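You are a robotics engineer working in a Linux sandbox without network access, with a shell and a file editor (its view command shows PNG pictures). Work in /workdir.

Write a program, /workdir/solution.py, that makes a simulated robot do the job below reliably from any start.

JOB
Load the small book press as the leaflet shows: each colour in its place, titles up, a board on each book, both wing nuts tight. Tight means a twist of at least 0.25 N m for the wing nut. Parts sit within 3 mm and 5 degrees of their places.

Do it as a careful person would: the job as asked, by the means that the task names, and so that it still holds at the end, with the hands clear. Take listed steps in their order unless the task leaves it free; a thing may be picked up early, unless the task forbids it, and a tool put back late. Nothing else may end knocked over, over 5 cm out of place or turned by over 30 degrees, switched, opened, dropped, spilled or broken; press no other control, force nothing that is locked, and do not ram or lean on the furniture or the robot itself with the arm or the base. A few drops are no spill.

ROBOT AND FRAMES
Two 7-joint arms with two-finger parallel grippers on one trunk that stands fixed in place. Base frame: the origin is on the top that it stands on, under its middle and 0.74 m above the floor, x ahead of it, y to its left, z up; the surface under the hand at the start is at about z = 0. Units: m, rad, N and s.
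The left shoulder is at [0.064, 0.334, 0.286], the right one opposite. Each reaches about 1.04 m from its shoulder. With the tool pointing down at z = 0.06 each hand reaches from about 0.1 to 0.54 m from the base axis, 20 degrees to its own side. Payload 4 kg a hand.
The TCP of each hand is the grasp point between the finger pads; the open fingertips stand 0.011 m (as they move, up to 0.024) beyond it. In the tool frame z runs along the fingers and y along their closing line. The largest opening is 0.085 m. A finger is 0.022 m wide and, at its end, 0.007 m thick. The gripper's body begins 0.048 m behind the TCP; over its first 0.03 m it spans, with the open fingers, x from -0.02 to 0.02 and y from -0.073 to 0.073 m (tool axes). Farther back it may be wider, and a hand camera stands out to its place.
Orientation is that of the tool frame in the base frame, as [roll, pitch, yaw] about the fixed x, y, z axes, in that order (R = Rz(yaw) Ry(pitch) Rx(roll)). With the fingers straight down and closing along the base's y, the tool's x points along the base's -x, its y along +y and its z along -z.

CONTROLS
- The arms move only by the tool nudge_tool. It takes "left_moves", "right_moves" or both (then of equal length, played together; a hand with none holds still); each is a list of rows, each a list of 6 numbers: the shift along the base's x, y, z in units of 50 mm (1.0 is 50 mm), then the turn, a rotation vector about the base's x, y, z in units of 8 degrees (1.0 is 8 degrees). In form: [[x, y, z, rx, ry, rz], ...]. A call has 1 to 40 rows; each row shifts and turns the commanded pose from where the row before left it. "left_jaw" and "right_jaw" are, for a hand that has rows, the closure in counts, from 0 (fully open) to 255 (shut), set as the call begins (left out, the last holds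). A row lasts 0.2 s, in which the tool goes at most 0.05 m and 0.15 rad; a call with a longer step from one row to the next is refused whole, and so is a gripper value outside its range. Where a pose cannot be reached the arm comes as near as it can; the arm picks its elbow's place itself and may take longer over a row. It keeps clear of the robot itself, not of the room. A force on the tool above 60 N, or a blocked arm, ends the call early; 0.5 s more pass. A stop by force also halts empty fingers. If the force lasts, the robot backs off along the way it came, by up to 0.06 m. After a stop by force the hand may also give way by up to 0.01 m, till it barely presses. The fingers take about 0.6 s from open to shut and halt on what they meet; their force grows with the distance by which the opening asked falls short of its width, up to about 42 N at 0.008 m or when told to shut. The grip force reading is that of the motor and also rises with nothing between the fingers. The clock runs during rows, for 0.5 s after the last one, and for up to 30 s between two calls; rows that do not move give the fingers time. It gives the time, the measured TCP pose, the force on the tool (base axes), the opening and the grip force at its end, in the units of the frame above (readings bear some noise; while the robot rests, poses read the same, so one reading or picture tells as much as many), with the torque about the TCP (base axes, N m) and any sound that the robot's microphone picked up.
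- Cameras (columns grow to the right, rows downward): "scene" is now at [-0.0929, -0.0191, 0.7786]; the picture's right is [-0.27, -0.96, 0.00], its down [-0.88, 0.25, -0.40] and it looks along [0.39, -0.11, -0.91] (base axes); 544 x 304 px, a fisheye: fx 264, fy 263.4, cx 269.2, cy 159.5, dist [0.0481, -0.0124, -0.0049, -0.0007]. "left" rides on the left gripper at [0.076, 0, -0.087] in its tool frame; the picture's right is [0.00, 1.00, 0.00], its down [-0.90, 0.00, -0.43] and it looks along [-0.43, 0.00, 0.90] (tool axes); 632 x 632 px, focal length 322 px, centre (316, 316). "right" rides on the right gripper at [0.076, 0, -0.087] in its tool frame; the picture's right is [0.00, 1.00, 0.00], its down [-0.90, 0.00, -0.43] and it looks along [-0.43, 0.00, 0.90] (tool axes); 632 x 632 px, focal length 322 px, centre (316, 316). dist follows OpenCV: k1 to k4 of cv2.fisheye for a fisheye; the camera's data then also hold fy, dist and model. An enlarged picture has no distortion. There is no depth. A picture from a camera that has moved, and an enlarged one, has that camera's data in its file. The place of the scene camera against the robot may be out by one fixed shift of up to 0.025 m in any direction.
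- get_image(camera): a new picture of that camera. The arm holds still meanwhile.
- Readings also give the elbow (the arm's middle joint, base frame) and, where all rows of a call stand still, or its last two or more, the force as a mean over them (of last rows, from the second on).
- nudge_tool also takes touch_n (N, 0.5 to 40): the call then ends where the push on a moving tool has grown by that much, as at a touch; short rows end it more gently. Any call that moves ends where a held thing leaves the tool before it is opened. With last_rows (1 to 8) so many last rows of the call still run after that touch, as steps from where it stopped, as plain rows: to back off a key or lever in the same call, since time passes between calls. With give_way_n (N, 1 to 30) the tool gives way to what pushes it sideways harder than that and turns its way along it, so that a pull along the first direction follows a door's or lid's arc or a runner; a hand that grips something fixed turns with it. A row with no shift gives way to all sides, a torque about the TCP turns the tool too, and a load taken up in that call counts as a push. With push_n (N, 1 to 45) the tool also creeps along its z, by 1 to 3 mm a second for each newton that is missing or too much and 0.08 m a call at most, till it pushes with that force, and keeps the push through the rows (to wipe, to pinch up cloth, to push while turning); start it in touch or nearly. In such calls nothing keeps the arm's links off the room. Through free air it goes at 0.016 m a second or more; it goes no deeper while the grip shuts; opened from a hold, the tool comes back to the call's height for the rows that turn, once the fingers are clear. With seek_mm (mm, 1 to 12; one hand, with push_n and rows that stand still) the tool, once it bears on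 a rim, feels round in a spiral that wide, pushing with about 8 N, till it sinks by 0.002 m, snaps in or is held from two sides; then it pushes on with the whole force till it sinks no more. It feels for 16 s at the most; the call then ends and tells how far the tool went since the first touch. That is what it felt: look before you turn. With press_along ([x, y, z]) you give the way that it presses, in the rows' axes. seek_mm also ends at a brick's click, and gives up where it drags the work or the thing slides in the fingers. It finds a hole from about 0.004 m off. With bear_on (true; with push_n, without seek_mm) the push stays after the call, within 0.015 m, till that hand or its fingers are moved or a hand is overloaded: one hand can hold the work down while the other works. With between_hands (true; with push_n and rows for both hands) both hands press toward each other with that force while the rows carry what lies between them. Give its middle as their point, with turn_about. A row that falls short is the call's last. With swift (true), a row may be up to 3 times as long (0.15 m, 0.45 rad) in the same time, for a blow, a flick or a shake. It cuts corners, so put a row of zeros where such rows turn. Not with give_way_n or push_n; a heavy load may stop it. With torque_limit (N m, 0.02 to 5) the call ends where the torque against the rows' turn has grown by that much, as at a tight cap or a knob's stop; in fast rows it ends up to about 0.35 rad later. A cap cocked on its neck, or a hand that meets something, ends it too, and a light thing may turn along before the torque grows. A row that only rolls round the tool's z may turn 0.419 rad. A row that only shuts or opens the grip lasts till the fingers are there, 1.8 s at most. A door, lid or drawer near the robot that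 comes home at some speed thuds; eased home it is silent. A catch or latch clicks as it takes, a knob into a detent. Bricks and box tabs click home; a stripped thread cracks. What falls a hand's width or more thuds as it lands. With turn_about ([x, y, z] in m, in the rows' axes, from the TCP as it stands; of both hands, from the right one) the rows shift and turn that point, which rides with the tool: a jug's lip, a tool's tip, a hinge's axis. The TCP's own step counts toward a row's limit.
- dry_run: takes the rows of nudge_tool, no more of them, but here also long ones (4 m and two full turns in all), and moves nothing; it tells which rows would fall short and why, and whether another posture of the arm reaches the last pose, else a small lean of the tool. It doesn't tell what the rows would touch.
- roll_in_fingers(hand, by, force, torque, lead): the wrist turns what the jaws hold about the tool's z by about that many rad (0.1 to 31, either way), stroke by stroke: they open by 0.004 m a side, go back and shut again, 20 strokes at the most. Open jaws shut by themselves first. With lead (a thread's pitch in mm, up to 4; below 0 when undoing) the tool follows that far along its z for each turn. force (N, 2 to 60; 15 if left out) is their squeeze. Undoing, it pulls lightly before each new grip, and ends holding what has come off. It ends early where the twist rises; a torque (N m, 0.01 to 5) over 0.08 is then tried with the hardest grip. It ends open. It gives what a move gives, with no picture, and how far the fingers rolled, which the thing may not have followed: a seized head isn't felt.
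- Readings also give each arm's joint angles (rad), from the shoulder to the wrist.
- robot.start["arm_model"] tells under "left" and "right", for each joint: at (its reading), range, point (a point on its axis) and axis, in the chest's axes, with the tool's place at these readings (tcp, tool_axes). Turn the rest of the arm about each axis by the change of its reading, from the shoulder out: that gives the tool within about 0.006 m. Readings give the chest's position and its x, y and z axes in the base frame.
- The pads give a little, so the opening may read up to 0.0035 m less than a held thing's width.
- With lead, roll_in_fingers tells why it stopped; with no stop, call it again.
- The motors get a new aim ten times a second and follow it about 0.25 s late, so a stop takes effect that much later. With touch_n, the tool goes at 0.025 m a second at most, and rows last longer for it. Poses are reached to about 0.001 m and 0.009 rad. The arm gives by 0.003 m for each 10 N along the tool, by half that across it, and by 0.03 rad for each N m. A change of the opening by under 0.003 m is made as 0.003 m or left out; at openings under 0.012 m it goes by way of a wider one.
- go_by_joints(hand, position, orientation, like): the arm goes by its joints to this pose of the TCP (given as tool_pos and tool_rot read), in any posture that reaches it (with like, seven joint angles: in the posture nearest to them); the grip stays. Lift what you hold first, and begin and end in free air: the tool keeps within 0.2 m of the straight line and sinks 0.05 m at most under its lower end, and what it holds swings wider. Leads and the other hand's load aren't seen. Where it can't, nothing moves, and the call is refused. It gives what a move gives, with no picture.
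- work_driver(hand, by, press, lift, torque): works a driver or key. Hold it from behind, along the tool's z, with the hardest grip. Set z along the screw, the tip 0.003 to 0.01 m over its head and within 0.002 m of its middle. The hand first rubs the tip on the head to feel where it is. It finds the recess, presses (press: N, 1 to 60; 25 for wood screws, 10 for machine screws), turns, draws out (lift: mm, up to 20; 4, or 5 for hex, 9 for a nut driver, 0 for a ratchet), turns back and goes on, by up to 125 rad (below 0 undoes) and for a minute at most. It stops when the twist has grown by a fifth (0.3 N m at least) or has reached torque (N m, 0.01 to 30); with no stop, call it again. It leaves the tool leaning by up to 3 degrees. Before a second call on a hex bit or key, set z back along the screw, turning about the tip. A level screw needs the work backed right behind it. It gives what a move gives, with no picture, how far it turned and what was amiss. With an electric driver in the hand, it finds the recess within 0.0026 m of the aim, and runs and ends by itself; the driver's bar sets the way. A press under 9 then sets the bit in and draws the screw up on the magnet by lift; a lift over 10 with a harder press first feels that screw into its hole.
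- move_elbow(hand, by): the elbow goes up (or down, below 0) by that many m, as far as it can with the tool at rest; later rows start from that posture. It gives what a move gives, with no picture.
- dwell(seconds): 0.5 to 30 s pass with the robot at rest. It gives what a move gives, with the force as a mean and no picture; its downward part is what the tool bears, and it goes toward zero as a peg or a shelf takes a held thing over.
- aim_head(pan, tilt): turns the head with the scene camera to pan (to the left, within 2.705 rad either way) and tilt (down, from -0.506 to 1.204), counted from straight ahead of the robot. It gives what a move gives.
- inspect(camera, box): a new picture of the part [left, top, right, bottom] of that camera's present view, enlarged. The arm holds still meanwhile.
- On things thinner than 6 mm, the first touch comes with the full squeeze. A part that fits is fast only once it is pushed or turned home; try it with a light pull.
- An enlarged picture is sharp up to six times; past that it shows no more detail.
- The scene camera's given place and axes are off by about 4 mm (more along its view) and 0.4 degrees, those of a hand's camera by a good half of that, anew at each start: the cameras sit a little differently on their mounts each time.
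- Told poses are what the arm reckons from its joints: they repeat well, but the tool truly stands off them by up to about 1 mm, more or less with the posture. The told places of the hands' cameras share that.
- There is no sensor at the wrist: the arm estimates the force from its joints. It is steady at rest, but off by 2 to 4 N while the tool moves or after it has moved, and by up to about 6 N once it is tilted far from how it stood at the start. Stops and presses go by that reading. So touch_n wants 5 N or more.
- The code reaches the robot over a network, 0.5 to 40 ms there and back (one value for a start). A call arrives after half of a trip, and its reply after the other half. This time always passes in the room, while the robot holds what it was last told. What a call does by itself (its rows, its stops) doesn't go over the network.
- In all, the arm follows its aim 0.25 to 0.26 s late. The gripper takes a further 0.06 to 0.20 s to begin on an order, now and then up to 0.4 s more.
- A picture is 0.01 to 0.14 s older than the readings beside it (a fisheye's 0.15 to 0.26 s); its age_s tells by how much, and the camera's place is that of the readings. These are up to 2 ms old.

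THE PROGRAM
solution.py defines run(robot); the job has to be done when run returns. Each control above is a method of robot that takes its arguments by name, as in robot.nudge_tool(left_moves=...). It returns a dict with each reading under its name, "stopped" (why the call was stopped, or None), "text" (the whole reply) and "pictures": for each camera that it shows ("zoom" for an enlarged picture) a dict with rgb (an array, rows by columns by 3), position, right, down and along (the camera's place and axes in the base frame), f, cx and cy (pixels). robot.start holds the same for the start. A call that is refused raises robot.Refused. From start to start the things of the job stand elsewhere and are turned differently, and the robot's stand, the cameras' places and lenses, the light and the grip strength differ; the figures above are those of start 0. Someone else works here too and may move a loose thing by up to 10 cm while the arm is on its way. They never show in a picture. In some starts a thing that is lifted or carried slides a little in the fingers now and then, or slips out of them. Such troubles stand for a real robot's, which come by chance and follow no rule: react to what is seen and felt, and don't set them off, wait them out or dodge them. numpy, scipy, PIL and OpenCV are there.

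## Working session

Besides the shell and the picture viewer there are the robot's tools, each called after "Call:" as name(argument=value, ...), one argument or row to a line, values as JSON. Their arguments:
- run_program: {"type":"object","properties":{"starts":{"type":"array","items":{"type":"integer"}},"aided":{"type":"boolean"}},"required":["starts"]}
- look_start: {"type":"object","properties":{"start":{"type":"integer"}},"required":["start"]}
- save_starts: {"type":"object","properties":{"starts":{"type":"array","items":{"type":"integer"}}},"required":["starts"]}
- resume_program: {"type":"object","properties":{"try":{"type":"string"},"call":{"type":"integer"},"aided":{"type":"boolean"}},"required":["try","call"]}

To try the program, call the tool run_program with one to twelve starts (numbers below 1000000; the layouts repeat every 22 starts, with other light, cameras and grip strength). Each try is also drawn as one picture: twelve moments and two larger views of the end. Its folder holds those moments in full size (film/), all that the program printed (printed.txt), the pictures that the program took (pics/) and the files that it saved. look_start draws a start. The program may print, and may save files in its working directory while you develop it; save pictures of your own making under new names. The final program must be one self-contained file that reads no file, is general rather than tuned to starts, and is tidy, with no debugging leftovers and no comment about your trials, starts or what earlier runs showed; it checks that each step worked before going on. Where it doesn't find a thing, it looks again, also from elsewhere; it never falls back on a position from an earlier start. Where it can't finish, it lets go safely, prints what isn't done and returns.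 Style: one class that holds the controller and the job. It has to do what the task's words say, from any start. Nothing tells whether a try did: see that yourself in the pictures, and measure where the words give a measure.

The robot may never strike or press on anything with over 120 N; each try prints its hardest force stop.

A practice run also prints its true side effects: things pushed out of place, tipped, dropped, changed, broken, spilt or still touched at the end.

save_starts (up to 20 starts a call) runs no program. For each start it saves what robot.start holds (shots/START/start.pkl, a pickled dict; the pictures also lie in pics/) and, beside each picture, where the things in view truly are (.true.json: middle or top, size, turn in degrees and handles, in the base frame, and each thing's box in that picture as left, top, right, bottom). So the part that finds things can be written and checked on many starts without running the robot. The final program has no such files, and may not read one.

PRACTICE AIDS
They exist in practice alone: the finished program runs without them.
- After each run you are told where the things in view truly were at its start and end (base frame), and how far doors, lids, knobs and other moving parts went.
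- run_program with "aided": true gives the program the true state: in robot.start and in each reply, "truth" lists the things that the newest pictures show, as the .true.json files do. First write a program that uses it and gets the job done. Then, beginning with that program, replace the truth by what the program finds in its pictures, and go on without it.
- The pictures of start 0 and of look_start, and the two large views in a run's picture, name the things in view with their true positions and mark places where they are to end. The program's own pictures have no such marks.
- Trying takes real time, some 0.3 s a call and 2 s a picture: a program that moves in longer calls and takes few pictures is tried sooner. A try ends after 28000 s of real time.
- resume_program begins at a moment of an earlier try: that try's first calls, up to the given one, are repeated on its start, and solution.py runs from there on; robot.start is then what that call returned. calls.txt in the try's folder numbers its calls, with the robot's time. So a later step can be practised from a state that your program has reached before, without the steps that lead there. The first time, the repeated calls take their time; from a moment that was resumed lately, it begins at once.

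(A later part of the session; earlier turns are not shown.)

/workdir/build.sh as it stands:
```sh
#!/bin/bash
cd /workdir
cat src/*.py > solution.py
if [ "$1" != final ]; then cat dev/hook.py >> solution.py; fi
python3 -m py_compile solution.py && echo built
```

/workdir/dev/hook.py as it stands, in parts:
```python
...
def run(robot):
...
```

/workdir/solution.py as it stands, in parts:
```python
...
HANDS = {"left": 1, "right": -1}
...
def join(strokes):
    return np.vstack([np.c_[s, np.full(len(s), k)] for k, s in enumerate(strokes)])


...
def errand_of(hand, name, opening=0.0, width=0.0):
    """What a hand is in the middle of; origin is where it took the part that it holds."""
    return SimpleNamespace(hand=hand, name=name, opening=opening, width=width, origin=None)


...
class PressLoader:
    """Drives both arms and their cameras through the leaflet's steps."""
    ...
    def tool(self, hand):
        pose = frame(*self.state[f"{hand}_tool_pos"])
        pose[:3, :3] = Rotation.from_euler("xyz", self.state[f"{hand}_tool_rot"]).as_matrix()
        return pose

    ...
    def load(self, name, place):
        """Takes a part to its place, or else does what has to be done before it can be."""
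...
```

```bash
cd /workdir && cat > dev/mk152.py <<'E'
import pickle,glob,base64,zlib
s=pickle.load(open('/workdir/dev/s152.pkl','rb'))
st=pickle.load(open('/workdir/shots/152/start.pkl','rb'))
s['lens']={h:{**v,'rgb':[0]*632} for h,v in st['pictures'].items()}
src=''.join(open(f).read() for f in sorted(glob.glob('/workdir/src/*.py')))+open('/workdir/dev/hook.py').read()
src+='\nimport base64 as _b, zlib as _z\n_S=%r\n'%base64.b64encode(zlib.compress(pickle.dumps(s))).decode()
src+='''
def _run0(robot):
    x=PressLoader.__new__(PressLoader); x.robot,x.state=robot,robot.start
    vars(x).update(_pickle.loads(_z.decompress(_b.b64decode(_S)))); _N[0]=524
    x.aim={h:x.tool(h) for h in HANDS}
    x.errand=errand_of('left','nut',0.0308,0.0208)
    x.run()
'''
open('/workdir/solution.py','w').write(src)
E
python3 dev/mk152.py && python3 -m py_compile solution.py
```

```text
(no output)
```

Call:
resume_program(
  try="073_start152",
  call=524,
)

```text
start 152: the program ran to its end; ended at 1474 s after 266 calls; force stops 0; side effects: none; picture: runs/075_start152/film.png
truly, at the start (base frame, m): small book press middle [0.299, -0.121, 0.066], turned -155.0 degrees; miniature book middle [0.37, 0.17, 0.011], turned -88.0 degrees; pressing board middle [0.266, -0.304, 0.009], turned -95.0 degrees; miniature book middle [0.272, 0.252, 0.011], turned -93.0 degrees; pressing board middle [0.261, -0.385, 0.009], turned -92.0 degrees; miniature book middle [0.272, 0.088, 0.011], turned -89.0 degrees; pressing board middle [0.257, -0.467, 0.009], turned -90.0 degrees; miniature book middle [0.37, 0.088, 0.011], turned -88.0 degrees; pressing board middle [0.363, -0.308, 0.009], turned -95.0 degrees; miniature book middle [0.272, 0.17, 0.011],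 turned -93.0 degrees; pressing board middle [0.359, -0.39, 0.009], turned -92.0 degrees; miniature book middle [0.37, 0.252, 0.011], turned -89.0 degrees; pressing board middle [0.355, -0.472, 0.009], turned -90.0 degrees; press beam middle [0.442, -0.395, 0.013], turned -93.0 degrees; steel collar middle [0.45, 0.195, 0.009], turned -90.0 degrees; steel collar middle [0.45, 0.145, 0.009], turned -90.0 degrees
truly, at the end (base frame, m): small book press middle [0.299, -0.121, 0.066], turned -156.0 degrees; miniature book middle [0.338, -0.104, 0.029], turned -156.0 degrees; pressing board middle [0.337, -0.104, 0.063], turned 24.0 degrees; pressing board middle [0.262, -0.139, 0.063], turned 24.0 degrees; miniature book middle [0.338, -0.104, 0.052], turned -156.0 degrees; pressing board middle [0.338, -0.104, 0.086], turned 24.0 degrees; miniature book middle [0.26, -0.138, 0.052], turned -156.0 degrees; pressing board middle [0.261, -0.138, 0.04], turned 24.0 degrees; miniature book middle [0.337, -0.105, 0.075], turned -156.0 degrees; pressing board middle [0.339, -0.104, 0.04], turned 23.0 degrees; miniature book middle [0.261, -0.137, 0.075], turned -156.0 degrees; pressing board middle [0.261, -0.138, 0.086], turned 25.0 degrees; press beam middle [0.299, -0.12, 0.099], turned 24.0 degrees; steel collar middle [0.205, -0.162, 0.113], turned -126.0 degrees; steel collar middle [0.392, -0.08, 0.113], turned -126.0 degrees; wing nut middle [0.392, -0.079, 0.13], turned 160.0 degrees
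[542] clutter 9507
[542] hunt nut [0.45  0.084] 12s [([0.5, 0.049, 0.02], 76, 0.77)]
[564] rearrange nut True
[576] hunt nut [0.447 0.061] 11s [([0.449, 0.084, 0.005], 1, 0.75)]
[790] The press is loaded and both wing nuts are tight.
g3.2@112 | g2.8@118 | g0.6@100 | g-0.1@12 | T0.86 | g0.1@167 | T0.53 | boa -0.5,0.8/0.1/1.00 | boa -0.6,0.4/0.3/1.00 least confirms []
calls 790 cpu 29
```

View /workdir/runs/075_start152/film.png

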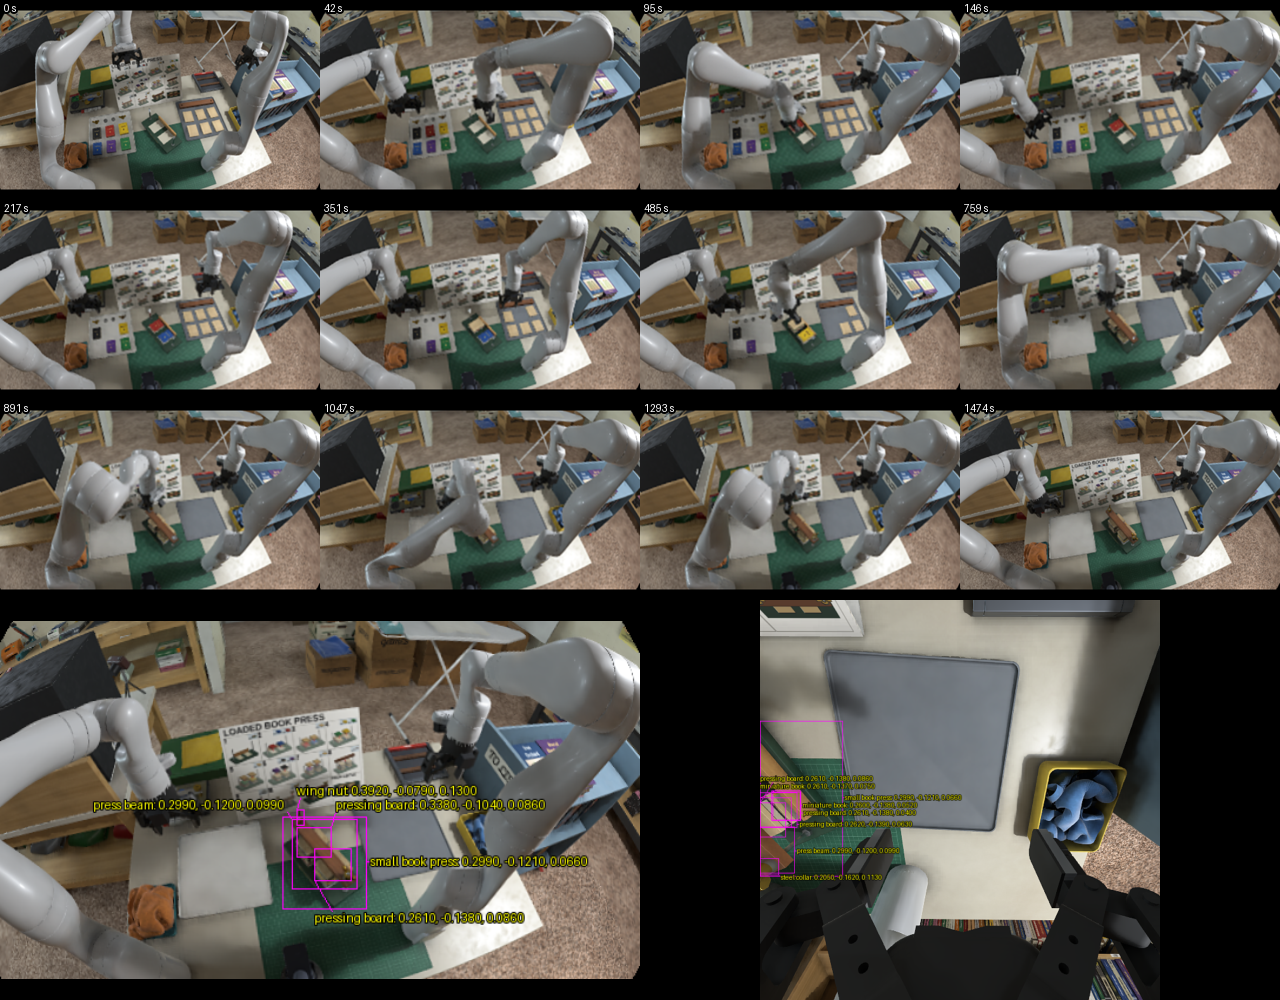

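```bash
cd /workdir && ./build.sh final && cp solution.py old/final_b.py && cp -r src old/src_1425 && md5sum solution.py && awk 'length>120' solution.py | wc -l && python3 -m pyflakes solution.py 2>&1 | head; cat src/c_fit.py
```

```text
built
0b42975595ea69412d7b54b42b4fc95d  solution.py
0
python3.13: No module named pyflakes


# ---------------------------------------------------------------- fitting a model to pictures
# A model is an array with a row for each point on an edge: place (3), direction (3), kind and
# the number of its stroke. Outlines run anticlockwise, so that the inside is on their left.

STEP, LIGHT, LINE = range(3)  # any change; inside lighter; a thin line


def stroke(a, b, kind=STEP, pitch=1.5 * MM):
    a, b = np.asarray(a, float), np.asarray(b, float)
    length = np.linalg.norm(b - a)
    n = max(3, int(length / pitch))
    points = a + np.linspace(0.06, 0.94, n)[:, None] * (b - a)
    return np.c_[points, np.tile((b - a) / length, (n, 1)), np.full(n, kind)]


def corners(half_x, half_y, z, x=0.0, y=0.0):
    return np.array([[x - half_x, y - half_y, z], [x + half_x, y - half_y, z],
                     [x + half_x, y + half_y, z], [x - half_x, y + half_y, z]])


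def outline(points, kind=STEP, pitch=1.5 * MM):
    return [stroke(a, b, kind, pitch) for a, b in zip(points, np.roll(points, -1, 0))]


def arc(radius, z, kind=STEP, x=0.0, start=0.0, span=2 * np.pi, n=48):
    a = start + (np.arange(n) + 0.5) * span / n
    return np.c_[x + radius * np.cos(a), radius * np.sin(a), np.full(n, z),
                 -np.sin(a), np.cos(a), np.zeros(n), np.full(n, kind)]


def join(strokes):
    return np.vstack([np.c_[s, np.full(len(s), k)] for k, s in enumerate(strokes)])


def pixels(view, points):
    """Where points of the camera's frame lie in the picture."""
    return view.centre + view.f * points[..., :2] / np.maximum(points[..., 2:], 1e-3)


def sample(image, uv):
    uv = uv.astype(np.float32)
    return cv2.remap(image, uv[..., 0], uv[..., 1], cv2.INTER_LINEAR, borderMode=cv2.BORDER_REPLICATE)


def in_sight(view, uv, margin=2):
    size = np.array(view.image.shape[1::-1])
    inside = np.all((uv >= margin) & (uv < size - 1 - margin), -1)
    at = np.clip(np.rint(uv).astype(int), 0, size - 1)
    return inside & view.clear[at[..., 1], at[..., 0]]


def find_edges(view, pose, model, reach):
    """Looks across each of the model's edges, as far as reach, for its like in the picture."""
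    to_camera = inv(view.camera) @ pose
    rows = model(inv(to_camera)[:3, 3])
    points = carry(to_camera, rows[:, :3])
    uv = pixels(view, points)
    along = pixels(view, points + 1e-4 * rows[:, 3:6] @ to_camera[:3, :3].T) - uv
    along /= np.linalg.norm(along, axis=1, keepdims=True) + 1e-12
    seen = in_sight(view, uv)
    rows, uv, along, depth = rows[seen], uv[seen], along[seen], points[seen, 2]
    if len(rows) < 8:
        return None
    across = np.c_[-along[:, 1], along[:, 0]]
    scale = view.f / np.median(depth)
    span = max(2.5, reach * scale)
    step = max(0.5, span / 16)
    blur = float(np.round(max(0.8, step), 1))
    if blur not in view.blurred:
        view.blurred[blur] = cv2.GaussianBlur(view.image, (0, 0), blur)
    lag = max(1, int(round(1.0 / step)))
    wide = max(lag, int(round(max(1.5, 0.6 * MM * scale) / step)))
    n = int(np.ceil(span / step))
    offsets = np.arange(-n - wide, n + wide + 1) * step
    line = uv[:, None] + offsets[None, :, None] * across[:, None]
    side = max(1.0, min(0.4 * MM * scale, 2.0)) * along[:, None]
    profile = sum(sample(view.blurred[blur], line + k * side) for k in (-1, 0, 1)) / 3

    def shifted(k):
        return profile[:, wide + k:wide + k + 2 * n + 1]

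    light = shifted(0).mean((1, 2))[:, None] + 20
    change = (shifted(-lag) - shifted(lag)) / light[..., None]
    ridge = np.sqrt(np.maximum(((shifted(0) - shifted(-wide)) * (shifted(0) - shifted(wide))).mean(-1), 0)) / light
    kind = rows[:, 6:7]
    response = np.select([kind == STEP, kind == LIGHT], [np.sqrt((change ** 2).mean(-1)), change.mean(-1)],
                         ridge - 0.01)
    response = np.maximum(response, 0)
    pooled = response.copy()
    for number in np.unique(rows[:, 7]):
        own = rows[:, 7] == number
        pooled[own] = cv2.blur(np.sqrt(response[own]), (1, 5), borderType=cv2.BORDER_REPLICATE) ** 2
    peaks = (pooled[:, 1:-1] >= pooled[:, :-2]) & (pooled[:, 1:-1] > pooled[:, 2:])
    near = np.exp(-1.5 * (np.arange(1 - n, n) / n) ** 2)
    best = np.argmax(np.sqrt(pooled[:, 1:-1]) * peaks * near, 1) + 1
    each = np.arange(len(rows))
    left, top, right = (pooled[each, best + k] for k in (-1, 0, 1))
    fine = np.clip(0.5 * (left - right) / np.minimum(left - 2 * top + right, -1e-9), -0.5, 0.5)
    found = peaks.any(1) & (top > 0.018)
    return SimpleNamespace(points=rows[:, :3], stroke=rows[:, 7], across=across, scale=scale,
                           weight=found * np.minimum(1, top / 0.06),
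                           at=uv + ((best - n + fine) * step)[:, None] * across)


def misses(view, pose, edges):
    """How far (m) the model's edges lie from those found, and how that changes with the model's
    pose and with the camera's, each moved in its own frame."""
    to_camera = inv(view.camera) @ pose
    points = carry(to_camera, edges.points)
    miss = np.sum((pixels(view, points) - edges.at) * edges.across, 1) / edges.scale
    slope = np.c_[edges.across, -np.sum(edges.across * points[:, :2], 1) / points[:, 2]]
    slope *= view.f / points[:, 2:] / edges.scale
    own = slope @ to_camera[:3, :3]
    return miss, np.c_[own, np.cross(edges.points, own)], -np.c_[slope, np.cross(points, slope)]


def fit(views, pose, model, freedom, reach=4 * MM, mount_freedom=None):
    """Moves a model onto its edges in the pictures. Freedom is how far the pose may be wrong, in
    its own frame. With mount_freedom the camera's place on the hand is put right as well."""
    first, mend = pose, np.eye(4)
    told = [view.camera for view in views]
    spread = np.r_[freedom, np.full(6, 1e-9) if mount_freedom is None else mount_freedom]
    grain = max(0.12 * MM, 0.45 * np.linalg.norm(told[0][:3, 3] - pose[:3, 3]) / views[0].f)
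    reaches = [r for r in reach * 0.6 ** np.arange(8) if r > 0.7 * MM] + [0.7 * MM] * 2
    for reach in reaches:
        found = [(view, edges) for view in views if (edges := find_edges(view, pose, model, reach))]
        if not found:
            return SimpleNamespace(pose=pose, mend=mend, support=0.0, strength=0.0)
        weight = np.concatenate([edges.weight for _, edges in found])
        for soft in np.maximum(grain, reach * np.array([0.5, 0.3, 0.2, 0.15])):
            miss, by_pose, by_mount = (np.concatenate(x) for x in zip(*(misses(v, pose, e) for v, e in found)))
            trust = weight / (1 + (miss / soft) ** 2) ** 2 / (5 * soft) ** 2
            slope = np.c_[by_pose, by_mount]
            gone = np.concatenate([np.r_[d[:3, 3], rotvec(d)] for d in (inv(first) @ pose, mend)])
            stiffness = slope.T @ (slope * trust[:, None]) + np.diag(spread ** -2.0)
            change = -np.linalg.solve(stiffness, slope.T @ (trust * miss) + gone / spread ** 2)
            pose, mend = pose @ screw(change[:3], change[3:6]), mend @ screw(change[6:9], change[9:])
            for view, camera in zip(views, told):
                view.camera = camera @ mend
    met = weight * (np.abs(miss) < 2.5 * grain)
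    return SimpleNamespace(pose=pose, mend=mend, support=np.mean(met > 0), strength=np.mean(met))
```

Call:
run_program(
  starts=[156,157,158,159,160,161,162,163,164,165,166,167],
)

```text
start 156: the program ran to its end; ended at 1169 s after 637 calls; force stops 0; side effects: none; picture: runs/076_start156/film.png
truly, at the start (base frame, m): small book press middle [0.334, -0.116, 0.066], turned 149.0 degrees; miniature book middle [0.365, 0.163, 0.011], turned -88.0 degrees; pressing board middle [0.271, -0.335, 0.009], turned -92.0 degrees; miniature book middle [0.267, 0.246, 0.011], turned -93.0 degrees; pressing board middle [0.27, -0.417, 0.009], turned -89.0 degrees; miniature book middle [0.266, 0.082, 0.011], turned -89.0 degrees; pressing board middle [0.27, -0.499, 0.009], turned -87.0 degrees; miniature book middle [0.364, 0.081, 0.011], turned -88.0 degrees; pressing board middle [0.369, -0.336, 0.009], turned -92.0 degrees; miniature book middle [0.267, 0.164, 0.011], turned -93.0 degrees; pressing board middle [0.368, -0.418, 0.009], turned -89.0 degrees; miniature book middle [0.365, 0.245, 0.011], turned -89.0 degrees; pressing board middle [0.368, -0.5, 0.009], turned -87.0 degrees; press beam middle [0.451, -0.418, 0.013], turned -90.0 degrees; steel collar middle [0.445, 0.188, 0.009], turned -90.0 degrees; steel collar middle [0.444, 0.138, 0.009], turned -90.0 degrees
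truly, at the end (base frame, m): small book press middle [0.334, -0.116, 0.066], turned 149.0 degrees; miniature book middle [0.369, -0.139, 0.029], turned 148.0 degrees; pressing board middle [0.298, -0.095, 0.063], turned -31.0 degrees; miniature book middle [0.298, -0.096, 0.029], turned 149.0 degrees; pressing board middle [0.299, -0.095, 0.086], turned -31.0 degrees; miniature book middle [0.371, -0.139, 0.052], turned 149.0 degrees; pressing board middle [0.37, -0.138, 0.086], turned -31.0 degrees; miniature book middle [0.298, -0.095, 0.052], turned 149.0 degrees; pressing board middle [0.298, -0.094, 0.04], turned -31.0 degrees; miniature book middle [0.371, -0.139, 0.075], turned 149.0 degrees; pressing board middle [0.371, -0.138, 0.04], turned -31.0 degrees; miniature book middle [0.299, -0.096, 0.075], turned 149.0 degrees; pressing board middle [0.37, -0.138, 0.063], turned -31.0 degrees; press beam middle [0.335, -0.116, 0.1], turned -31.0 degrees; steel collar middle [0.247, -0.064, 0.113], turned -122.0 degrees; steel collar middle [0.421, -0.17, 0.113], turned -122.0 degrees
The press is loaded and both wing nuts are tight.

start 157: the program ran to its end; ended at 1156 s after 638 calls; force stops 0; side effects: none; picture: runs/076_start157/film.png
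truly, at the start (base frame, m): small book press middle [0.352, 0.204, 0.066], turned -38.0 degrees; miniature book middle [0.37, 0.47, 0.011], turned -88.0 degrees; pressing board middle [0.259, -0.026, 0.009], turned -91.0 degrees; miniature book middle [0.272, 0.552, 0.011], turned -93.0 degrees; pressing board middle [0.26, -0.108, 0.009], turned -88.0 degrees; miniature book middle [0.272, 0.388, 0.011], turned -89.0 degrees; pressing board middle [0.262, -0.19, 0.009], turned -86.0 degrees; miniature book middle [0.37, 0.388, 0.011], turned -88.0 degrees; pressing board middle [0.357, -0.024, 0.009], turned -91.0 degrees; miniature book middle [0.272, 0.47, 0.011], turned -93.0 degrees; pressing board middle [0.358, -0.106, 0.009], turned -88.0 degrees; miniature book middle [0.37, 0.552, 0.011], turned -89.0 degrees; pressing board middle [0.36, -0.188, 0.009], turned -86.0 degrees; press beam middle [0.441, -0.104, 0.013], turned -89.0 degrees; steel collar middle [0.45, 0.495, 0.009], turned -90.0 degrees; steel collar middle [0.45, 0.445, 0.009], turned -90.0 degrees
truly, at the end (base frame, m): small book press middle [0.352, 0.204, 0.066], turned -38.0 degrees; miniature book middle [0.319, 0.23, 0.029], turned -38.0 degrees; pressing board middle [0.386, 0.179, 0.063], turned -37.0 degrees; miniature book middle [0.386, 0.178, 0.029], turned -38.0 degrees; pressing board middle [0.387, 0.179, 0.086], turned -37.0 degrees; miniature book middle [0.319, 0.229, 0.052], turned -37.0 degrees; pressing board middle [0.319, 0.229, 0.086], turned -37.0 degrees; miniature book middle [0.386, 0.179, 0.052], turned -37.0 degrees; pressing board middle [0.319, 0.229, 0.063], turned -38.0 degrees; miniature book middle [0.318, 0.23, 0.075], turned -37.0 degrees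; pressing board middle [0.318, 0.23, 0.04], turned -37.0 degrees; miniature book middle [0.386, 0.179, 0.075], turned -38.0 degrees; pressing board middle [0.386, 0.177, 0.04], turned -38.0 degrees; press beam middle [0.352, 0.204, 0.099], turned -38.0 degrees; steel collar middle [0.272, 0.266, 0.113], turned -128.0 degrees; steel collar middle [0.433, 0.142, 0.113], turned -158.0 degrees
The press is loaded and both wing nuts are tight.

start 158: the program ran to its end; ended at 1245 s after 686 calls; force stops 0; side effects: none; picture: runs/076_start158/film.png
truly, at the start (base frame, m): small book press middle [0.306, -0.188, 0.066], turned -23.0 degrees; miniature book middle [0.36, 0.108, 0.011], turned -91.0 degrees; pressing board middle [0.254, -0.37, 0.009], turned -100.0 degrees; miniature book middle [0.267, 0.195, 0.011], turned -96.0 degrees; pressing board middle [0.242, -0.451, 0.009], turned -97.0 degrees; miniature book middle [0.258, 0.031, 0.011], turned -92.0 degrees; pressing board middle [0.231, -0.532, 0.009], turned -95.0 degrees; miniature book middle [0.356, 0.026, 0.011], turned -91.0 degrees; pressing board middle [0.351, -0.384, 0.009], turned -100.0 degrees; miniature book middle [0.262, 0.113, 0.011], turned -96.0 degrees; pressing board middle [0.339, -0.465, 0.009], turned -97.0 degrees; miniature book middle [0.364, 0.19, 0.011], turned -92.0 degrees; pressing board middle [0.328, -0.546, 0.009], turned -95.0 degrees; press beam middle [0.422, -0.477, 0.013], turned -98.0 degrees; steel collar middle [0.442, 0.129, 0.009], turned -93.0 degrees; steel collar middle [0.439, 0.079, 0.009], turned -93.0 degrees
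truly, at the end (base frame, m): small book press middle [0.305, -0.188, 0.066], turned -23.0 degrees; miniature book middle [0.267, -0.171, 0.029], turned -23.0 degrees; pressing board middle [0.267, -0.172, 0.063], turned -23.0 degrees; miniature book middle [0.345, -0.205, 0.029], turned -23.0 degrees; pressing board middle [0.345, -0.205, 0.063], turned -23.0 degrees; miniature book middle [0.267, -0.171, 0.052], turned -23.0 degrees; pressing board middle [0.268, -0.171, 0.04], turned -23.0 degrees; miniature book middle [0.344, -0.205, 0.052], turned -23.0 degrees; pressing board middle [0.345, -0.205, 0.04], turned -23.0 degrees; miniature book middle [0.267, -0.171, 0.075], turned -23.0 degrees; pressing board middle [0.268, -0.171, 0.086], turned -23.0 degrees; miniature book middle [0.344, -0.205, 0.075], turned -23.0 degrees; pressing board middle [0.346, -0.204, 0.086], turned -23.0 degrees; press beam middle [0.306, -0.187, 0.099], turned -23.0 degrees; steel collar middle [0.399, -0.228, 0.113], turned -116.0 degrees; steel collar middle [0.212, -0.148, 0.113], turned -146.0 degrees
The press is loaded and both wing nuts are tight.

start 159: the program ran to its end; ended at 138 s after 62 calls; force stops 0; side effects: none; picture: runs/076_start159/film.png
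truly, at the start (base frame, m): small book press middle [0.357, -0.136, 0.066], turned 176.0 degrees; miniature book middle [0.37, 0.12, 0.011], turned -88.0 degrees; pressing board middle [0.269, -0.375, 0.009], turned -92.0 degrees; miniature book middle [0.272, 0.202, 0.011], turned -93.0 degrees; pressing board middle [0.268, -0.457, 0.009], turned -89.0 degrees; miniature book middle [0.272, 0.038, 0.011], turned -89.0 degrees; pressing board middle [0.268, -0.539, 0.009], turned -87.0 degrees; miniature book middle [0.37, 0.038, 0.011], turned -88.0 degrees; pressing board middle [0.367, -0.375, 0.009], turned -92.0 degrees; miniature book middle [0.272, 0.12, 0.011], turned -93.0 degrees; pressing board middle [0.366, -0.457, 0.009], turned -89.0 degrees; miniature book middle [0.37, 0.202, 0.011], turned -89.0 degrees; pressing board middle [0.366, -0.539, 0.009], turned -87.0 degrees; press beam middle [0.449, -0.458, 0.013], turned -90.0 degrees; steel collar middle [0.45, 0.145, 0.009], turned -90.0 degrees; steel collar middle [0.45, 0.095, 0.009], turned -90.0 degrees
truly, at the end (base frame, m): small book press middle [0.357, -0.136, 0.066], turned 176.0 degrees; miniature book middle [0.37, 0.12, 0.011], turned -88.0 degrees; pressing board middle [0.269, -0.375, 0.009], turned -92.0 degrees; miniature book middle [0.272, 0.202, 0.011], turned -93.0 degrees; pressing board middle [0.268, -0.457, 0.009], turned -89.0 degrees; miniature book middle [0.272, 0.038, 0.011], turned -89.0 degrees; pressing board middle [0.268, -0.539, 0.009], turned -87.0 degrees; miniature book middle [0.37, 0.038, 0.011], turned -88.0 degrees; pressing board middle [0.367, -0.375, 0.009], turned -92.0 degrees; miniature book middle [0.272, 0.12, 0.011], turned -93.0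 degrees; pressing board middle [0.366, -0.457, 0.009], turned -89.0 degrees; miniature book middle [0.37, 0.202, 0.011], turned -89.0 degrees; pressing board middle [0.366, -0.539, 0.009], turned -87.0 degrees; press beam middle [0.449, -0.458, 0.013], turned -90.0 degrees; steel collar middle [0.45, 0.145, 0.009], turned -90.0 degrees; steel collar middle [0.45, 0.095, 0.009], turned -90.0 degrees
Setback: the press is not where it was seen.
Setback: the press is not where it was seen.
Setback: the press is not where it was seen.
Setback: the press is not where it was seen.
Setback: the press is not where it was seen.
Not done: load the red, load the blue, load the board, load the board, load the green, load the yellow, load the board, load the board, load the purple, load the black, load the board, load the board, load the beam, load the collar, load the collar, load the nut, load the nut, tighten the wing nuts.

start 160: the program ran to its end; ended at 1598 s after 809 calls; force stops 0; side effects: none; picture: runs/076_start160/film.png
truly, at the start (base frame, m): small book press middle [0.363, -0.11, 0.066], turned 59.0 degrees; miniature book middle [0.37, 0.17, 0.011], turned -88.0 degrees; pressing board middle [0.256, -0.332, 0.009], turned -88.0 degrees; miniature book middle [0.272, 0.252, 0.011], turned -93.0 degrees; pressing board middle [0.262, -0.414, 0.009], turned -85.0 degrees; miniature book middle [0.272, 0.088, 0.011], turned -89.0 degrees; pressing board middle [0.268, -0.495, 0.009], turned -83.0 degrees; miniature book middle [0.37, 0.088, 0.011], turned -88.0 degrees; pressing board middle [0.353, -0.324, 0.009], turned -88.0 degrees; miniature book middle [0.272, 0.17, 0.011], turned -93.0 degrees; pressing board middle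 [0.36, -0.406, 0.009], turned -85.0 degrees; miniature book middle [0.37, 0.252, 0.011], turned -89.0 degrees; pressing board middle [0.366, -0.488, 0.009], turned -83.0 degrees; press beam middle [0.442, -0.4, 0.013], turned -86.0 degrees; steel collar middle [0.45, 0.195, 0.009], turned -90.0 degrees; steel collar middle [0.45, 0.145, 0.009], turned -90.0 degrees
truly, at the end (base frame, m): small book press middle [0.363, -0.11, 0.066], turned 59.0 degrees; miniature book middle [0.341, -0.147, 0.029], turned 59.0 degrees; pressing board middle [0.342, -0.146, 0.063], turned -121.0 degrees; pressing board middle [0.342, -0.146, 0.04], turned -121.0 degrees; miniature book middle [0.342, -0.146, 0.052], turned 59.0 degrees; pressing board middle [0.385, -0.073, 0.063], turned -120.0 degrees; pressing board middle [0.385, -0.074, 0.04], turned -121.0 degrees; miniature book middle [0.341, -0.147, 0.075], turned 59.0 degrees; pressing board middle [0.384, -0.073, 0.086], turned -121.0 degrees; miniature book middle [0.385, -0.075, 0.075], turned 59.0 degrees; pressing board middle [0.342, -0.146, 0.086], turned -121.0 degrees; press beam middle [0.363, -0.109, 0.099], turned 59.0 degrees; steel collar middle [0.416, -0.023, 0.113], turned -91.0 degrees; steel collar middle [0.311, -0.198, 0.113], turned -121.0 degrees; wing nut middle [0.415, -0.022, 0.13], turned -5.0 degrees; wing nut middle [0.311, -0.198, 0.129], turned -105.0 degrees
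Setback: the yellow is not where it was seen.
Setback: the left hand did not get to its aim (stopped in row 6 (left hand): the held thing left the tool; the commanded pose is now the measured one).
Setback: the left hand did not get to its aim (out of reach).
Setback: the right hand did not get to its aim (stopped in row 4 (right hand): the held thing left the tool; the commanded pose is now the measured one).
The press is loaded and both wing nuts are tight.

start 161: the program ran to its end; ended at 1180 s after 649 calls; force stops 0; side effects: none; picture: runs/076_start161/film.png
truly, at the start (base frame, m): small book press middle [0.377, -0.128, 0.066], turned -83.0 degrees; miniature book middle [0.381, 0.148, 0.011], turned 92.0 degrees; pressing board middle [0.272, -0.328, 0.009], turned -92.0 degrees; miniature book middle [0.26, 0.232, 0.011], turned -91.0 degrees; pressing board middle [0.272, -0.41, 0.009], turned -89.0 degrees; miniature book middle [0.266, 0.068, 0.011], turned -87.0 degrees; pressing board middle [0.272, -0.492, 0.009], turned -87.0 degrees; miniature book middle [0.364, 0.072, 0.011], turned -86.0 degrees; pressing board middle [0.37, -0.328, 0.009], turned -92.0 degrees; miniature book middle [0.263, 0.15, 0.011], turned -91.0 degrees; pressing board middle [0.37, -0.41, 0.009], turned -89.0 degrees; miniature book middle [0.357, 0.236, 0.011], turned -87.0 degrees; pressing board middle [0.37, -0.492, 0.009], turned -87.0 degrees; press beam middle [0.453, -0.41, 0.013], turned -90.0 degrees; steel collar middle [0.44, 0.182, 0.009], turned -88.0 degrees; steel collar middle [0.442, 0.132, 0.009], turned -88.0 degrees
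truly, at the end (base frame, m): small book press middle [0.377, -0.128, 0.066], turned -83.0 degrees; miniature book middle [0.372, -0.087, 0.029], turned -82.0 degrees; pressing board middle [0.383, -0.17, 0.04], turned -83.0 degrees; miniature book middle [0.384, -0.169, 0.029], turned -83.0 degrees; pressing board middle [0.373, -0.086, 0.086], turned -82.0 degrees; miniature book middle [0.372, -0.086, 0.052], turned -83.0 degrees; pressing board middle [0.373, -0.087, 0.04], turned -82.0 degrees; miniature book middle [0.383, -0.169, 0.052], turned -82.0 degrees; pressing board middle [0.384, -0.169, 0.086], turned -83.0 degrees; miniature book middle [0.372, -0.086, 0.075], turned -82.0 degrees; pressing board middle [0.373, -0.086, 0.063], turned -83.0 degrees; miniature book middle [0.384, -0.168, 0.075], turned -82.0 degrees; pressing board middle [0.383, -0.17, 0.063], turned -83.0 degrees; press beam middle [0.378, -0.128, 0.1], turned 98.0 degrees; steel collar middle [0.391, -0.229, 0.113], turned -110.0 degrees; wing nut middle [0.364, -0.027, 0.13], turned 158.0 degrees
Setback: the board is not where it was seen.
The press is loaded and both wing nuts are tight.

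start 162: the program ran to its end; ended at 1119 s after 638 calls; force stops 0; side effects: none; picture: runs/076_start162/film.png
truly, at the start (base frame, m): small book press middle [0.364, -0.134, 0.066], turned -92.0 degrees; miniature book middle [0.37, 0.17, 0.011], turned -88.0 degrees; pressing board middle [0.272, -0.328, 0.009], turned -92.0 degrees; miniature book middle [0.272, 0.252, 0.011], turned -93.0 degrees; pressing board middle [0.272, -0.41, 0.009], turned -89.0 degrees; miniature book middle [0.272, 0.088, 0.011], turned -89.0 degrees; pressing board middle [0.272, -0.492, 0.009], turned -87.0 degrees; miniature book middle [0.37, 0.088, 0.011], turned -88.0 degrees; pressing board middle [0.37, -0.328, 0.009], turned -92.0 degrees; miniature book middle [0.272, 0.17, 0.011], turned -93.0 degrees; pressing board middle [0.37, -0.41, 0.009], turned -89.0 degrees; miniature book middle [0.37, 0.252, 0.011], turned -89.0 degrees; pressing board middle [0.37, -0.492, 0.009], turned -87.0 degrees; press beam middle [0.453, -0.41, 0.013], turned -90.0 degrees; steel collar middle [0.45, 0.195, 0.009], turned -90.0 degrees; steel collar middle [0.45, 0.145, 0.009], turned -90.0 degrees
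truly, at the end (base frame, m): small book press middle [0.364, -0.134, 0.066], turned -92.0 degrees; miniature book middle [0.366, -0.092, 0.029], turned -92.0 degrees; pressing board middle [0.363, -0.177, 0.063], turned -92.0 degrees; miniature book middle [0.361, -0.176, 0.029], turned -92.0 degrees; pressing board middle [0.366, -0.091, 0.086], turned -92.0 degrees; miniature book middle [0.366, -0.092, 0.052], turned -92.0 degrees; pressing board middle [0.363, -0.176, 0.086], turned -92.0 degrees; miniature book middle [0.363, -0.176, 0.052], turned -92.0 degrees; pressing board middle [0.362, -0.177, 0.04], turned -92.0 degrees; miniature book middle [0.366, -0.092, 0.075], turned -92.0 degrees; pressing board middle [0.365, -0.092, 0.063], turned -92.0 degrees; miniature book middle [0.362, -0.176, 0.075], turned -92.0 degrees; pressing board middle [0.365, -0.092, 0.04], turned -91.0 degrees; press beam middle [0.364, -0.134, 0.1], turned 88.0 degrees; steel collar middle [0.361, -0.236, 0.113], turned -122.0 degrees; wing nut middle [0.36, -0.236, 0.13], turned -104.0 degrees
The press is loaded and both wing nuts are tight.

start 163: the program ran to its end; ended at 1412 s after 739 calls; force stops 0; side effects: none; picture: runs/076_start163/film.png
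truly, at the start (base frame, m): small book press middle [0.304, -0.16, 0.066], turned 117.0 degrees; miniature book middle [0.37, 0.12, 0.011], turned -88.0 degrees; pressing board middle [0.258, -0.376, 0.009], turned -89.0 degrees; miniature book middle [0.272, 0.202, 0.011], turned -93.0 degrees; pressing board middle [0.262, -0.458, 0.009], turned -86.0 degrees; miniature book middle [0.272, 0.038, 0.011], turned -89.0 degrees; pressing board middle [0.266, -0.54, 0.009], turned -84.0 degrees; miniature book middle [0.37, 0.038, 0.011], turned -88.0 degrees; pressing board middle [0.356, -0.371, 0.009], turned -89.0 degrees; miniature book middle [0.272, 0.12, 0.011], turned -93.0 degrees; pressing board middle [0.36, -0.453, 0.009], turned -86.0 degrees; miniature book middle [0.37, 0.202, 0.011], turned -89.0 degrees; pressing board middle [0.364, -0.535, 0.009], turned -84.0 degrees; press beam middle [0.443, -0.449, 0.013], turned -87.0 degrees; steel collar middle [0.45, 0.145, 0.009], turned -90.0 degrees; steel collar middle [0.45, 0.095, 0.009], turned -90.0 degrees
truly, at the end (base frame, m): small book press middle [0.304, -0.16, 0.066], turned 117.0 degrees; miniature book middle [0.322, -0.198, 0.029], turned 117.0 degrees; pressing board middle [0.285, -0.123, 0.063], turned -62.0 degrees; pressing board middle [0.284, -0.122, 0.086], turned -63.0 degrees; miniature book middle [0.323, -0.198, 0.052], turned 117.0 degrees; pressing board middle [0.324, -0.197, 0.086], turned -63.0 degrees; miniature book middle [0.285, -0.123, 0.052], turned 117.0 degrees; pressing board middle [0.324, -0.198, 0.04], turned -63.0 degrees; miniature book middle [0.324, -0.197, 0.075], turned 117.0 degrees; pressing board middle [0.285, -0.123, 0.04], turned -62.0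 degrees; miniature book middle [0.284, -0.123, 0.075], turned 118.0 degrees; pressing board middle [0.323, -0.198, 0.063], turned -63.0 degrees; press beam middle [0.304, -0.159, 0.1], turned 117.0 degrees; steel collar middle [0.257, -0.07, 0.113], turned -124.0 degrees; steel collar middle [0.35, -0.251, 0.113], turned -123.0 degrees; wing nut middle [0.351, -0.251, 0.129], turned 73.0 degrees
Setback: the right hand did not get to its aim (stopped in row 6 (right hand): the held thing left the tool; the commanded pose is now the measured one).
Setback: the nut is not where it was seen.
The press is loaded and both wing nuts are tight.

start 164: the program ran to its end; ended at 1134 s after 640 calls; force stops 0; side effects: none; picture: runs/076_start164/film.png
truly, at the start (base frame, m): small book press middle [0.375, -0.13, 0.066], turned -101.0 degrees; miniature book middle [0.37, 0.17, 0.011], turned -88.0 degrees; pressing board middle [0.256, -0.332, 0.009], turned -95.0 degrees; miniature book middle [0.272, 0.252, 0.011], turned -93.0 degrees; pressing board middle [0.252, -0.414, 0.009], turned -92.0 degrees; miniature book middle [0.272, 0.088, 0.011], turned -89.0 degrees; pressing board middle [0.248, -0.496, 0.009], turned -90.0 degrees; miniature book middle [0.37, 0.088, 0.011], turned -88.0 degrees; pressing board middle [0.353, -0.337, 0.009], turned -95.0 degrees; miniature book middle [0.272, 0.17, 0.011], turned -93.0 degrees; pressing board middle [0.35, -0.419, 0.009], turned -92.0 degrees; miniature book middle [0.37, 0.252, 0.011], turned -89.0 degrees; pressing board middle [0.346, -0.501, 0.009], turned -90.0 degrees; press beam middle [0.432, -0.423, 0.013], turned -93.0 degrees; steel collar middle [0.45, 0.195, 0.009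], turned -90.0 degrees; steel collar middle [0.45, 0.145, 0.009], turned -90.0 degrees
truly, at the end (base frame, m): small book press middle [0.375, -0.131, 0.066], turned -101.0 degrees; miniature book middle [0.382, -0.09, 0.029], turned -101.0 degrees; pressing board middle [0.367, -0.173, 0.04], turned -101.0 degrees; miniature book middle [0.368, -0.172, 0.029], turned -101.0 degrees; pressing board middle [0.368, -0.172, 0.063], turned -101.0 degrees; miniature book middle [0.384, -0.089, 0.052], turned -101.0 degrees; pressing board middle [0.384, -0.089, 0.086], turned -100.0 degrees; miniature book middle [0.368, -0.172, 0.052], turned -101.0 degrees; pressing board middle [0.382, -0.09, 0.04], turned -101.0 degrees; miniature book middle [0.383, -0.09, 0.075], turned -101.0 degrees; pressing board middle [0.384, -0.089, 0.063], turned -101.0 degrees; miniature book middle [0.368, -0.172, 0.075], turned -101.0 degrees; pressing board middle [0.368, -0.172, 0.086], turned -101.0 degrees; press beam middle [0.375, -0.13, 0.1], turned 79.0 degrees; steel collar middle [0.356, -0.231, 0.113], turned -131.0 degrees; wing nut middle [0.356, -0.231, 0.129], turned 177.0 degrees
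The press is loaded and both wing nuts are tight.

start 165: the program ran to its end; ended at 138 s after 62 calls; force stops 0; side effects: none; picture: runs/076_start165/film.png
truly, at the start (base frame, m): small book press middle [0.339, -0.132, 0.066], turned 28.0 degrees; miniature book middle [0.349, 0.156, 0.011], turned -87.0 degrees; pressing board middle [0.253, -0.31, 0.009], turned -95.0 degrees; miniature book middle [0.25, 0.237, 0.011], turned -92.0 degrees; pressing board middle [0.249, -0.392, 0.009], turned -92.0 degrees; miniature book middle [0.252, 0.073, 0.011], turned -88.0 degrees; pressing board middle [0.245, -0.474, 0.009], turned -90.0 degrees; miniature book middle [0.35, 0.074, 0.011], turned -87.0 degrees; pressing board middle [0.351, -0.315, 0.009], turned -95.0 degrees; miniature book middle [0.251, 0.155, 0.011], turned -92.0 degrees; pressing board middle [0.347, -0.397, 0.009], turned -92.0 degrees; miniature book middle [0.348, 0.238, 0.011], turned -88.0 degrees; pressing board middle [0.343, -0.479, 0.009], turned -90.0 degrees; press beam middle [0.43, -0.401, 0.013], turned -93.0 degrees; steel collar middle [0.429, 0.182, 0.009], turned -89.0 degrees; steel collar middle [0.429, 0.132, 0.009], turned -89.0 degrees
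truly, at the end (base frame, m): small book press middle [0.339, -0.132, 0.066], turned 28.0 degrees; miniature book middle [0.349, 0.156, 0.011], turned -87.0 degrees; pressing board middle [0.253, -0.31, 0.009], turned -95.0 degrees; miniature book middle [0.25, 0.237, 0.011], turned -92.0 degrees; pressing board middle [0.249, -0.392, 0.009], turned -92.0 degrees; miniature book middle [0.252, 0.073, 0.011], turned -88.0 degrees; pressing board middle [0.245, -0.474, 0.009], turned -90.0 degrees; miniature book middle [0.35, 0.074, 0.011], turned -87.0 degrees; pressing board middle [0.351, -0.315, 0.009], turned -95.0 degrees; miniature book middle [0.251, 0.155, 0.011], turned -92.0 degrees; pressing board middle [0.347, -0.397, 0.009], turned -92.0 degrees; miniature book middle [0.348, 0.238, 0.011], turned -88.0 degrees; pressing board middle [0.343, -0.479, 0.009], turned -90.0 degrees; press beam middle [0.43, -0.401, 0.013], turned -93.0 degrees; steel collar middle [0.429, 0.182, 0.009], turned -89.0 degrees; steel collar middle [0.429, 0.132, 0.009], turned -89.0 degrees
Setback: the press is not where it was seen.
Setback: the press is not where it was seen.
Setback: the press is not where it was seen.
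Setback: the press is not where it was seen.
Setback: the press is not where it was seen.
Not done: load the red, load the blue, load the board, load the board, load the green, load the yellow, load the board, load the board, load the purple, load the black, load the board, load the board, load the beam, load the collar, load the collar, load the nut, load the nut, tighten the wing nuts.

start 166: the program ran to its end; ended at 1369 s after 728 calls; force stops 0; side effects: none; picture: runs/076_start166/film.png
truly, at the start (base frame, m): small book press middle [0.322, -0.137, 0.066], turned -144.0 degrees; miniature book middle [0.352, 0.161, 0.011], turned -89.0 degrees; pressing board middle [0.272, -0.328, 0.009], turned -92.0 degrees; miniature book middle [0.256, 0.245, 0.011], turned -94.0 degrees; pressing board middle [0.272, -0.41, 0.009], turned -89.0 degrees; miniature book middle [0.253, 0.081, 0.011], turned -90.0 degrees; pressing board middle [0.272, -0.492, 0.009], turned -87.0 degrees; miniature book middle [0.351, 0.079, 0.011], turned -89.0 degrees; pressing board middle [0.37, -0.328, 0.009], turned -92.0 degrees; miniature book middle [0.254, 0.163, 0.011], turned -94.0 degrees; pressing board middle [0.37, -0.41, 0.009], turned -89.0 degrees; miniature book middle [0.354, 0.243, 0.011], turned -90.0 degrees; pressing board middle [0.37, -0.492, 0.009], turned -87.0 degrees; press beam middle [0.453, -0.41, 0.013], turned -90.0 degrees; steel collar middle [0.433, 0.184, 0.009], turned -91.0 degrees; steel collar middle [0.432, 0.134, 0.009], turned -91.0 degrees
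truly, at the end (base frame, m): small book press middle [0.321, -0.137, 0.066], turned -145.0 degrees; miniature book middle [0.356, -0.113, 0.029], turned -145.0 degrees; pressing board middle [0.287, -0.162, 0.063], turned 35.0 degrees; pressing board middle [0.355, -0.112, 0.086], turned 35.0 degrees; miniature book middle [0.355, -0.113, 0.052], turned -145.0 degrees; pressing board middle [0.356, -0.112, 0.04], turned 35.0 degrees; miniature book middle [0.287, -0.161, 0.052], turned -145.0 degrees; pressing board middle [0.356, -0.112, 0.063], turned 35.0 degrees; miniature book middle [0.355, -0.113, 0.075], turned -145.0 degrees; pressing board middle [0.287, -0.161, 0.04], turned 35.0 degrees; miniature book middle [0.287, -0.161, 0.075], turned -145.0 degrees; pressing board middle [0.287, -0.16, 0.086], turned 35.0 degrees; press beam middle [0.32, -0.137, 0.099], turned 35.0 degrees; steel collar middle [0.237, -0.195, 0.113], turned -117.0 degrees; steel collar middle [0.405, -0.079, 0.113], turned -128.0 degrees; wing nut middle [0.238, -0.196, 0.129], turned -163.0 degrees
Setback: the left hand did not get to its aim (stopped in row 4 (left hand): the held thing left the tool; the commanded pose is now the measured one).
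Setback: the board is not where it was seen.
Setback: the left hand did not get to its aim (stopped in row 8 (left hand): the held thing left the tool; the commanded pose is now the measured one).
The press is loaded and both wing nuts are tight.

start 167: the program ran to its end; ended at 1254 s after 693 calls; force stops 0; side effects: none; picture: runs/076_start167/film.png
truly, at the start (base frame, m): small book press middle [0.375, -0.134, 0.066], turned -86.0 degrees; miniature book middle [0.356, 0.157, 0.011], turned -86.0 degrees; pressing board middle [0.26, -0.333, 0.009], turned -96.0 degrees; miniature book middle [0.255, 0.235, 0.011], turned -91.0 degrees; pressing board middle [0.255, -0.415, 0.009], turned -93.0 degrees; miniature book middle [0.261, 0.071, 0.011], turned -87.0 degrees; pressing board middle [0.249, -0.497, 0.009], turned -91.0 degrees; miniature book middle [0.359, 0.075, 0.011], turned -86.0 degrees; pressing board middle [0.358, -0.34, 0.009], turned -96.0 degrees; miniature book middle [0.258, 0.153, 0.011], turned -91.0 degrees; pressing board middle [0.353, -0.421, 0.009], turned -93.0 degrees; miniature book middle [0.353, 0.239, 0.011], turned -87.0 degrees; pressing board middle [0.347, -0.503, 0.009], turned -91.0 degrees; press beam middle [0.435, -0.427, 0.013], turned -94.0 degrees; steel collar middle [0.435, 0.184, 0.009], turned -88.0 degrees; steel collar middle [0.437, 0.134, 0.009], turned -88.0 degrees
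truly, at the end (base frame, m): small book press middle [0.374, -0.134, 0.066], turned -87.0 degrees; miniature book middle [0.371, -0.092, 0.029], turned -86.0 degrees; pressing board middle [0.372, -0.092, 0.063], turned -87.0 degrees; miniature book middle [0.376, -0.175, 0.029], turned -87.0 degrees; pressing board middle [0.377, -0.177, 0.086], turned -87.0 degrees; miniature book middle [0.372, -0.091, 0.052], turned -87.0 degrees; pressing board middle [0.372, -0.093, 0.086], turned -87.0 degrees; miniature book middle [0.377, -0.176, 0.052], turned -87.0 degrees; pressing board middle [0.377, -0.177, 0.04], turned -87.0 degrees; miniature book middle [0.372, -0.092, 0.075], turned -86.0 degrees; pressing board middle [0.378, -0.177, 0.063], turned -87.0 degrees; miniature book middle [0.377, -0.176, 0.075], turned -87.0 degrees; pressing board middle [0.371, -0.092, 0.04], turned -86.0 degrees; press beam middle [0.374, -0.134, 0.1], turned 93.0 degrees; steel collar middle [0.379, -0.236, 0.113], turned -115.0 degrees; wing nut middle [0.368, -0.032, 0.129], turned 57.0 degrees
Setback: the beam did not come down to its place.
The press is loaded and both wing nuts are tight.
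```

```bash
cd /workdir && cat dev/pics.py; ls runs/076_start159/pics | head -40; head -30 runs/076_start159/calls.txt; ls runs/076_start165/pics | head -20
```

```text
"""helpers: pictures of a run without hook, by call number"""
import glob,json,re,numpy as np,cv2
from PIL import Image
def piclist(run):
    run=glob.glob('/workdir/runs/'+run+'*')[0]
    PN=[int(l.split()[0]) for l in open(run+'/calls.txt') if re.search('inspect|get_image',l)]
    PF=sorted((f for f in glob.glob(run+'/pics/*.png') if '/000_' not in f),key=lambda f:int(f.split('/')[-1].split('_')[0]))
    assert len(PN)==len(PF),(len(PN),len(PF))
    return dict(zip(PN,PF))
def montage(ims,cols=3,size=500,out='/workdir/dev/m.png'):
    W=Image.new('RGB',(size*min(cols,len(ims)),size*((len(ims)+cols-1)//cols)))
    for k,i in enumerate(ims): W.paste(Image.fromarray(np.asarray(i).astype(np.uint8)).resize((size,size),Image.LANCZOS),((k%cols)*size,(k//cols)*size))
    W.save(out)
000_left.json
000_left.png
000_right.json
000_right.png
000_scene.json
000_scene.png
005_left.json
005_left.png
009_zoom.json
009_zoom.png
011_zoom.json
011_zoom.png
014_zoom.json
014_zoom.png
016_zoom.json
016_zoom.png
020_left.json
020_left.png
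025_zoom.json
025_zoom.png
027_zoom.json
027_zoom.png
030_zoom.json
030_zoom.png
032_zoom.json
032_zoom.png
036_left.json
036_left.png
041_zoom.json
041_zoom.png
043_zoom.json
043_zoom.png
046_zoom.json
046_zoom.png
048_zoom.json
048_zoom.png
052_left.json
052_left.png
057_zoom.json
057_zoom.png
1 6.6 s nudge_tool
2 13.1 s nudge_tool
3 13.1 s get_image
4 15.0 s nudge_tool
5 21.6 s nudge_tool
6 21.6 s inspect
7 25.2 s nudge_tool
8 25.2 s inspect
9 28.9 s nudge_tool
10 29.0 s inspect
11 32.5 s nudge_tool
12 32.5 s inspect
13 34.4 s nudge_tool
14 37.6 s nudge_tool
15 37.6 s get_image
16 39.5 s nudge_tool
17 46.1 s nudge_tool
18 46.1 s inspect
19 49.6 s nudge_tool
20 49.7 s inspect
21 53.4 s nudge_tool
22 53.4 s inspect
23 57.0 s nudge_tool
24 57.0 s inspect
25 58.9 s nudge_tool
26 62.0 s nudge_tool
27 62.1 s get_image
28 64.0 s nudge_tool
29 70.5 s nudge_tool
30 70.6 s inspect
000_left.json
000_left.png
000_right.json
000_right.png
000_scene.json
000_scene.png
005_left.json
005_left.png
009_zoom.json
009_zoom.png
011_zoom.json
011_zoom.png
014_zoom.json
014_zoom.png
016_zoom.json
016_zoom.png
020_left.json
020_left.png
025_zoom.json
025_zoom.png
```

Call:
save_starts(
  starts=[159,165],
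)

```text
shots/159: start.pkl, pics/000_scene.true.json, pics/000_right.true.json, pics/000_left.true.json
shots/165: start.pkl, pics/000_scene.true.json, pics/000_right.true.json, pics/000_left.true.json
```

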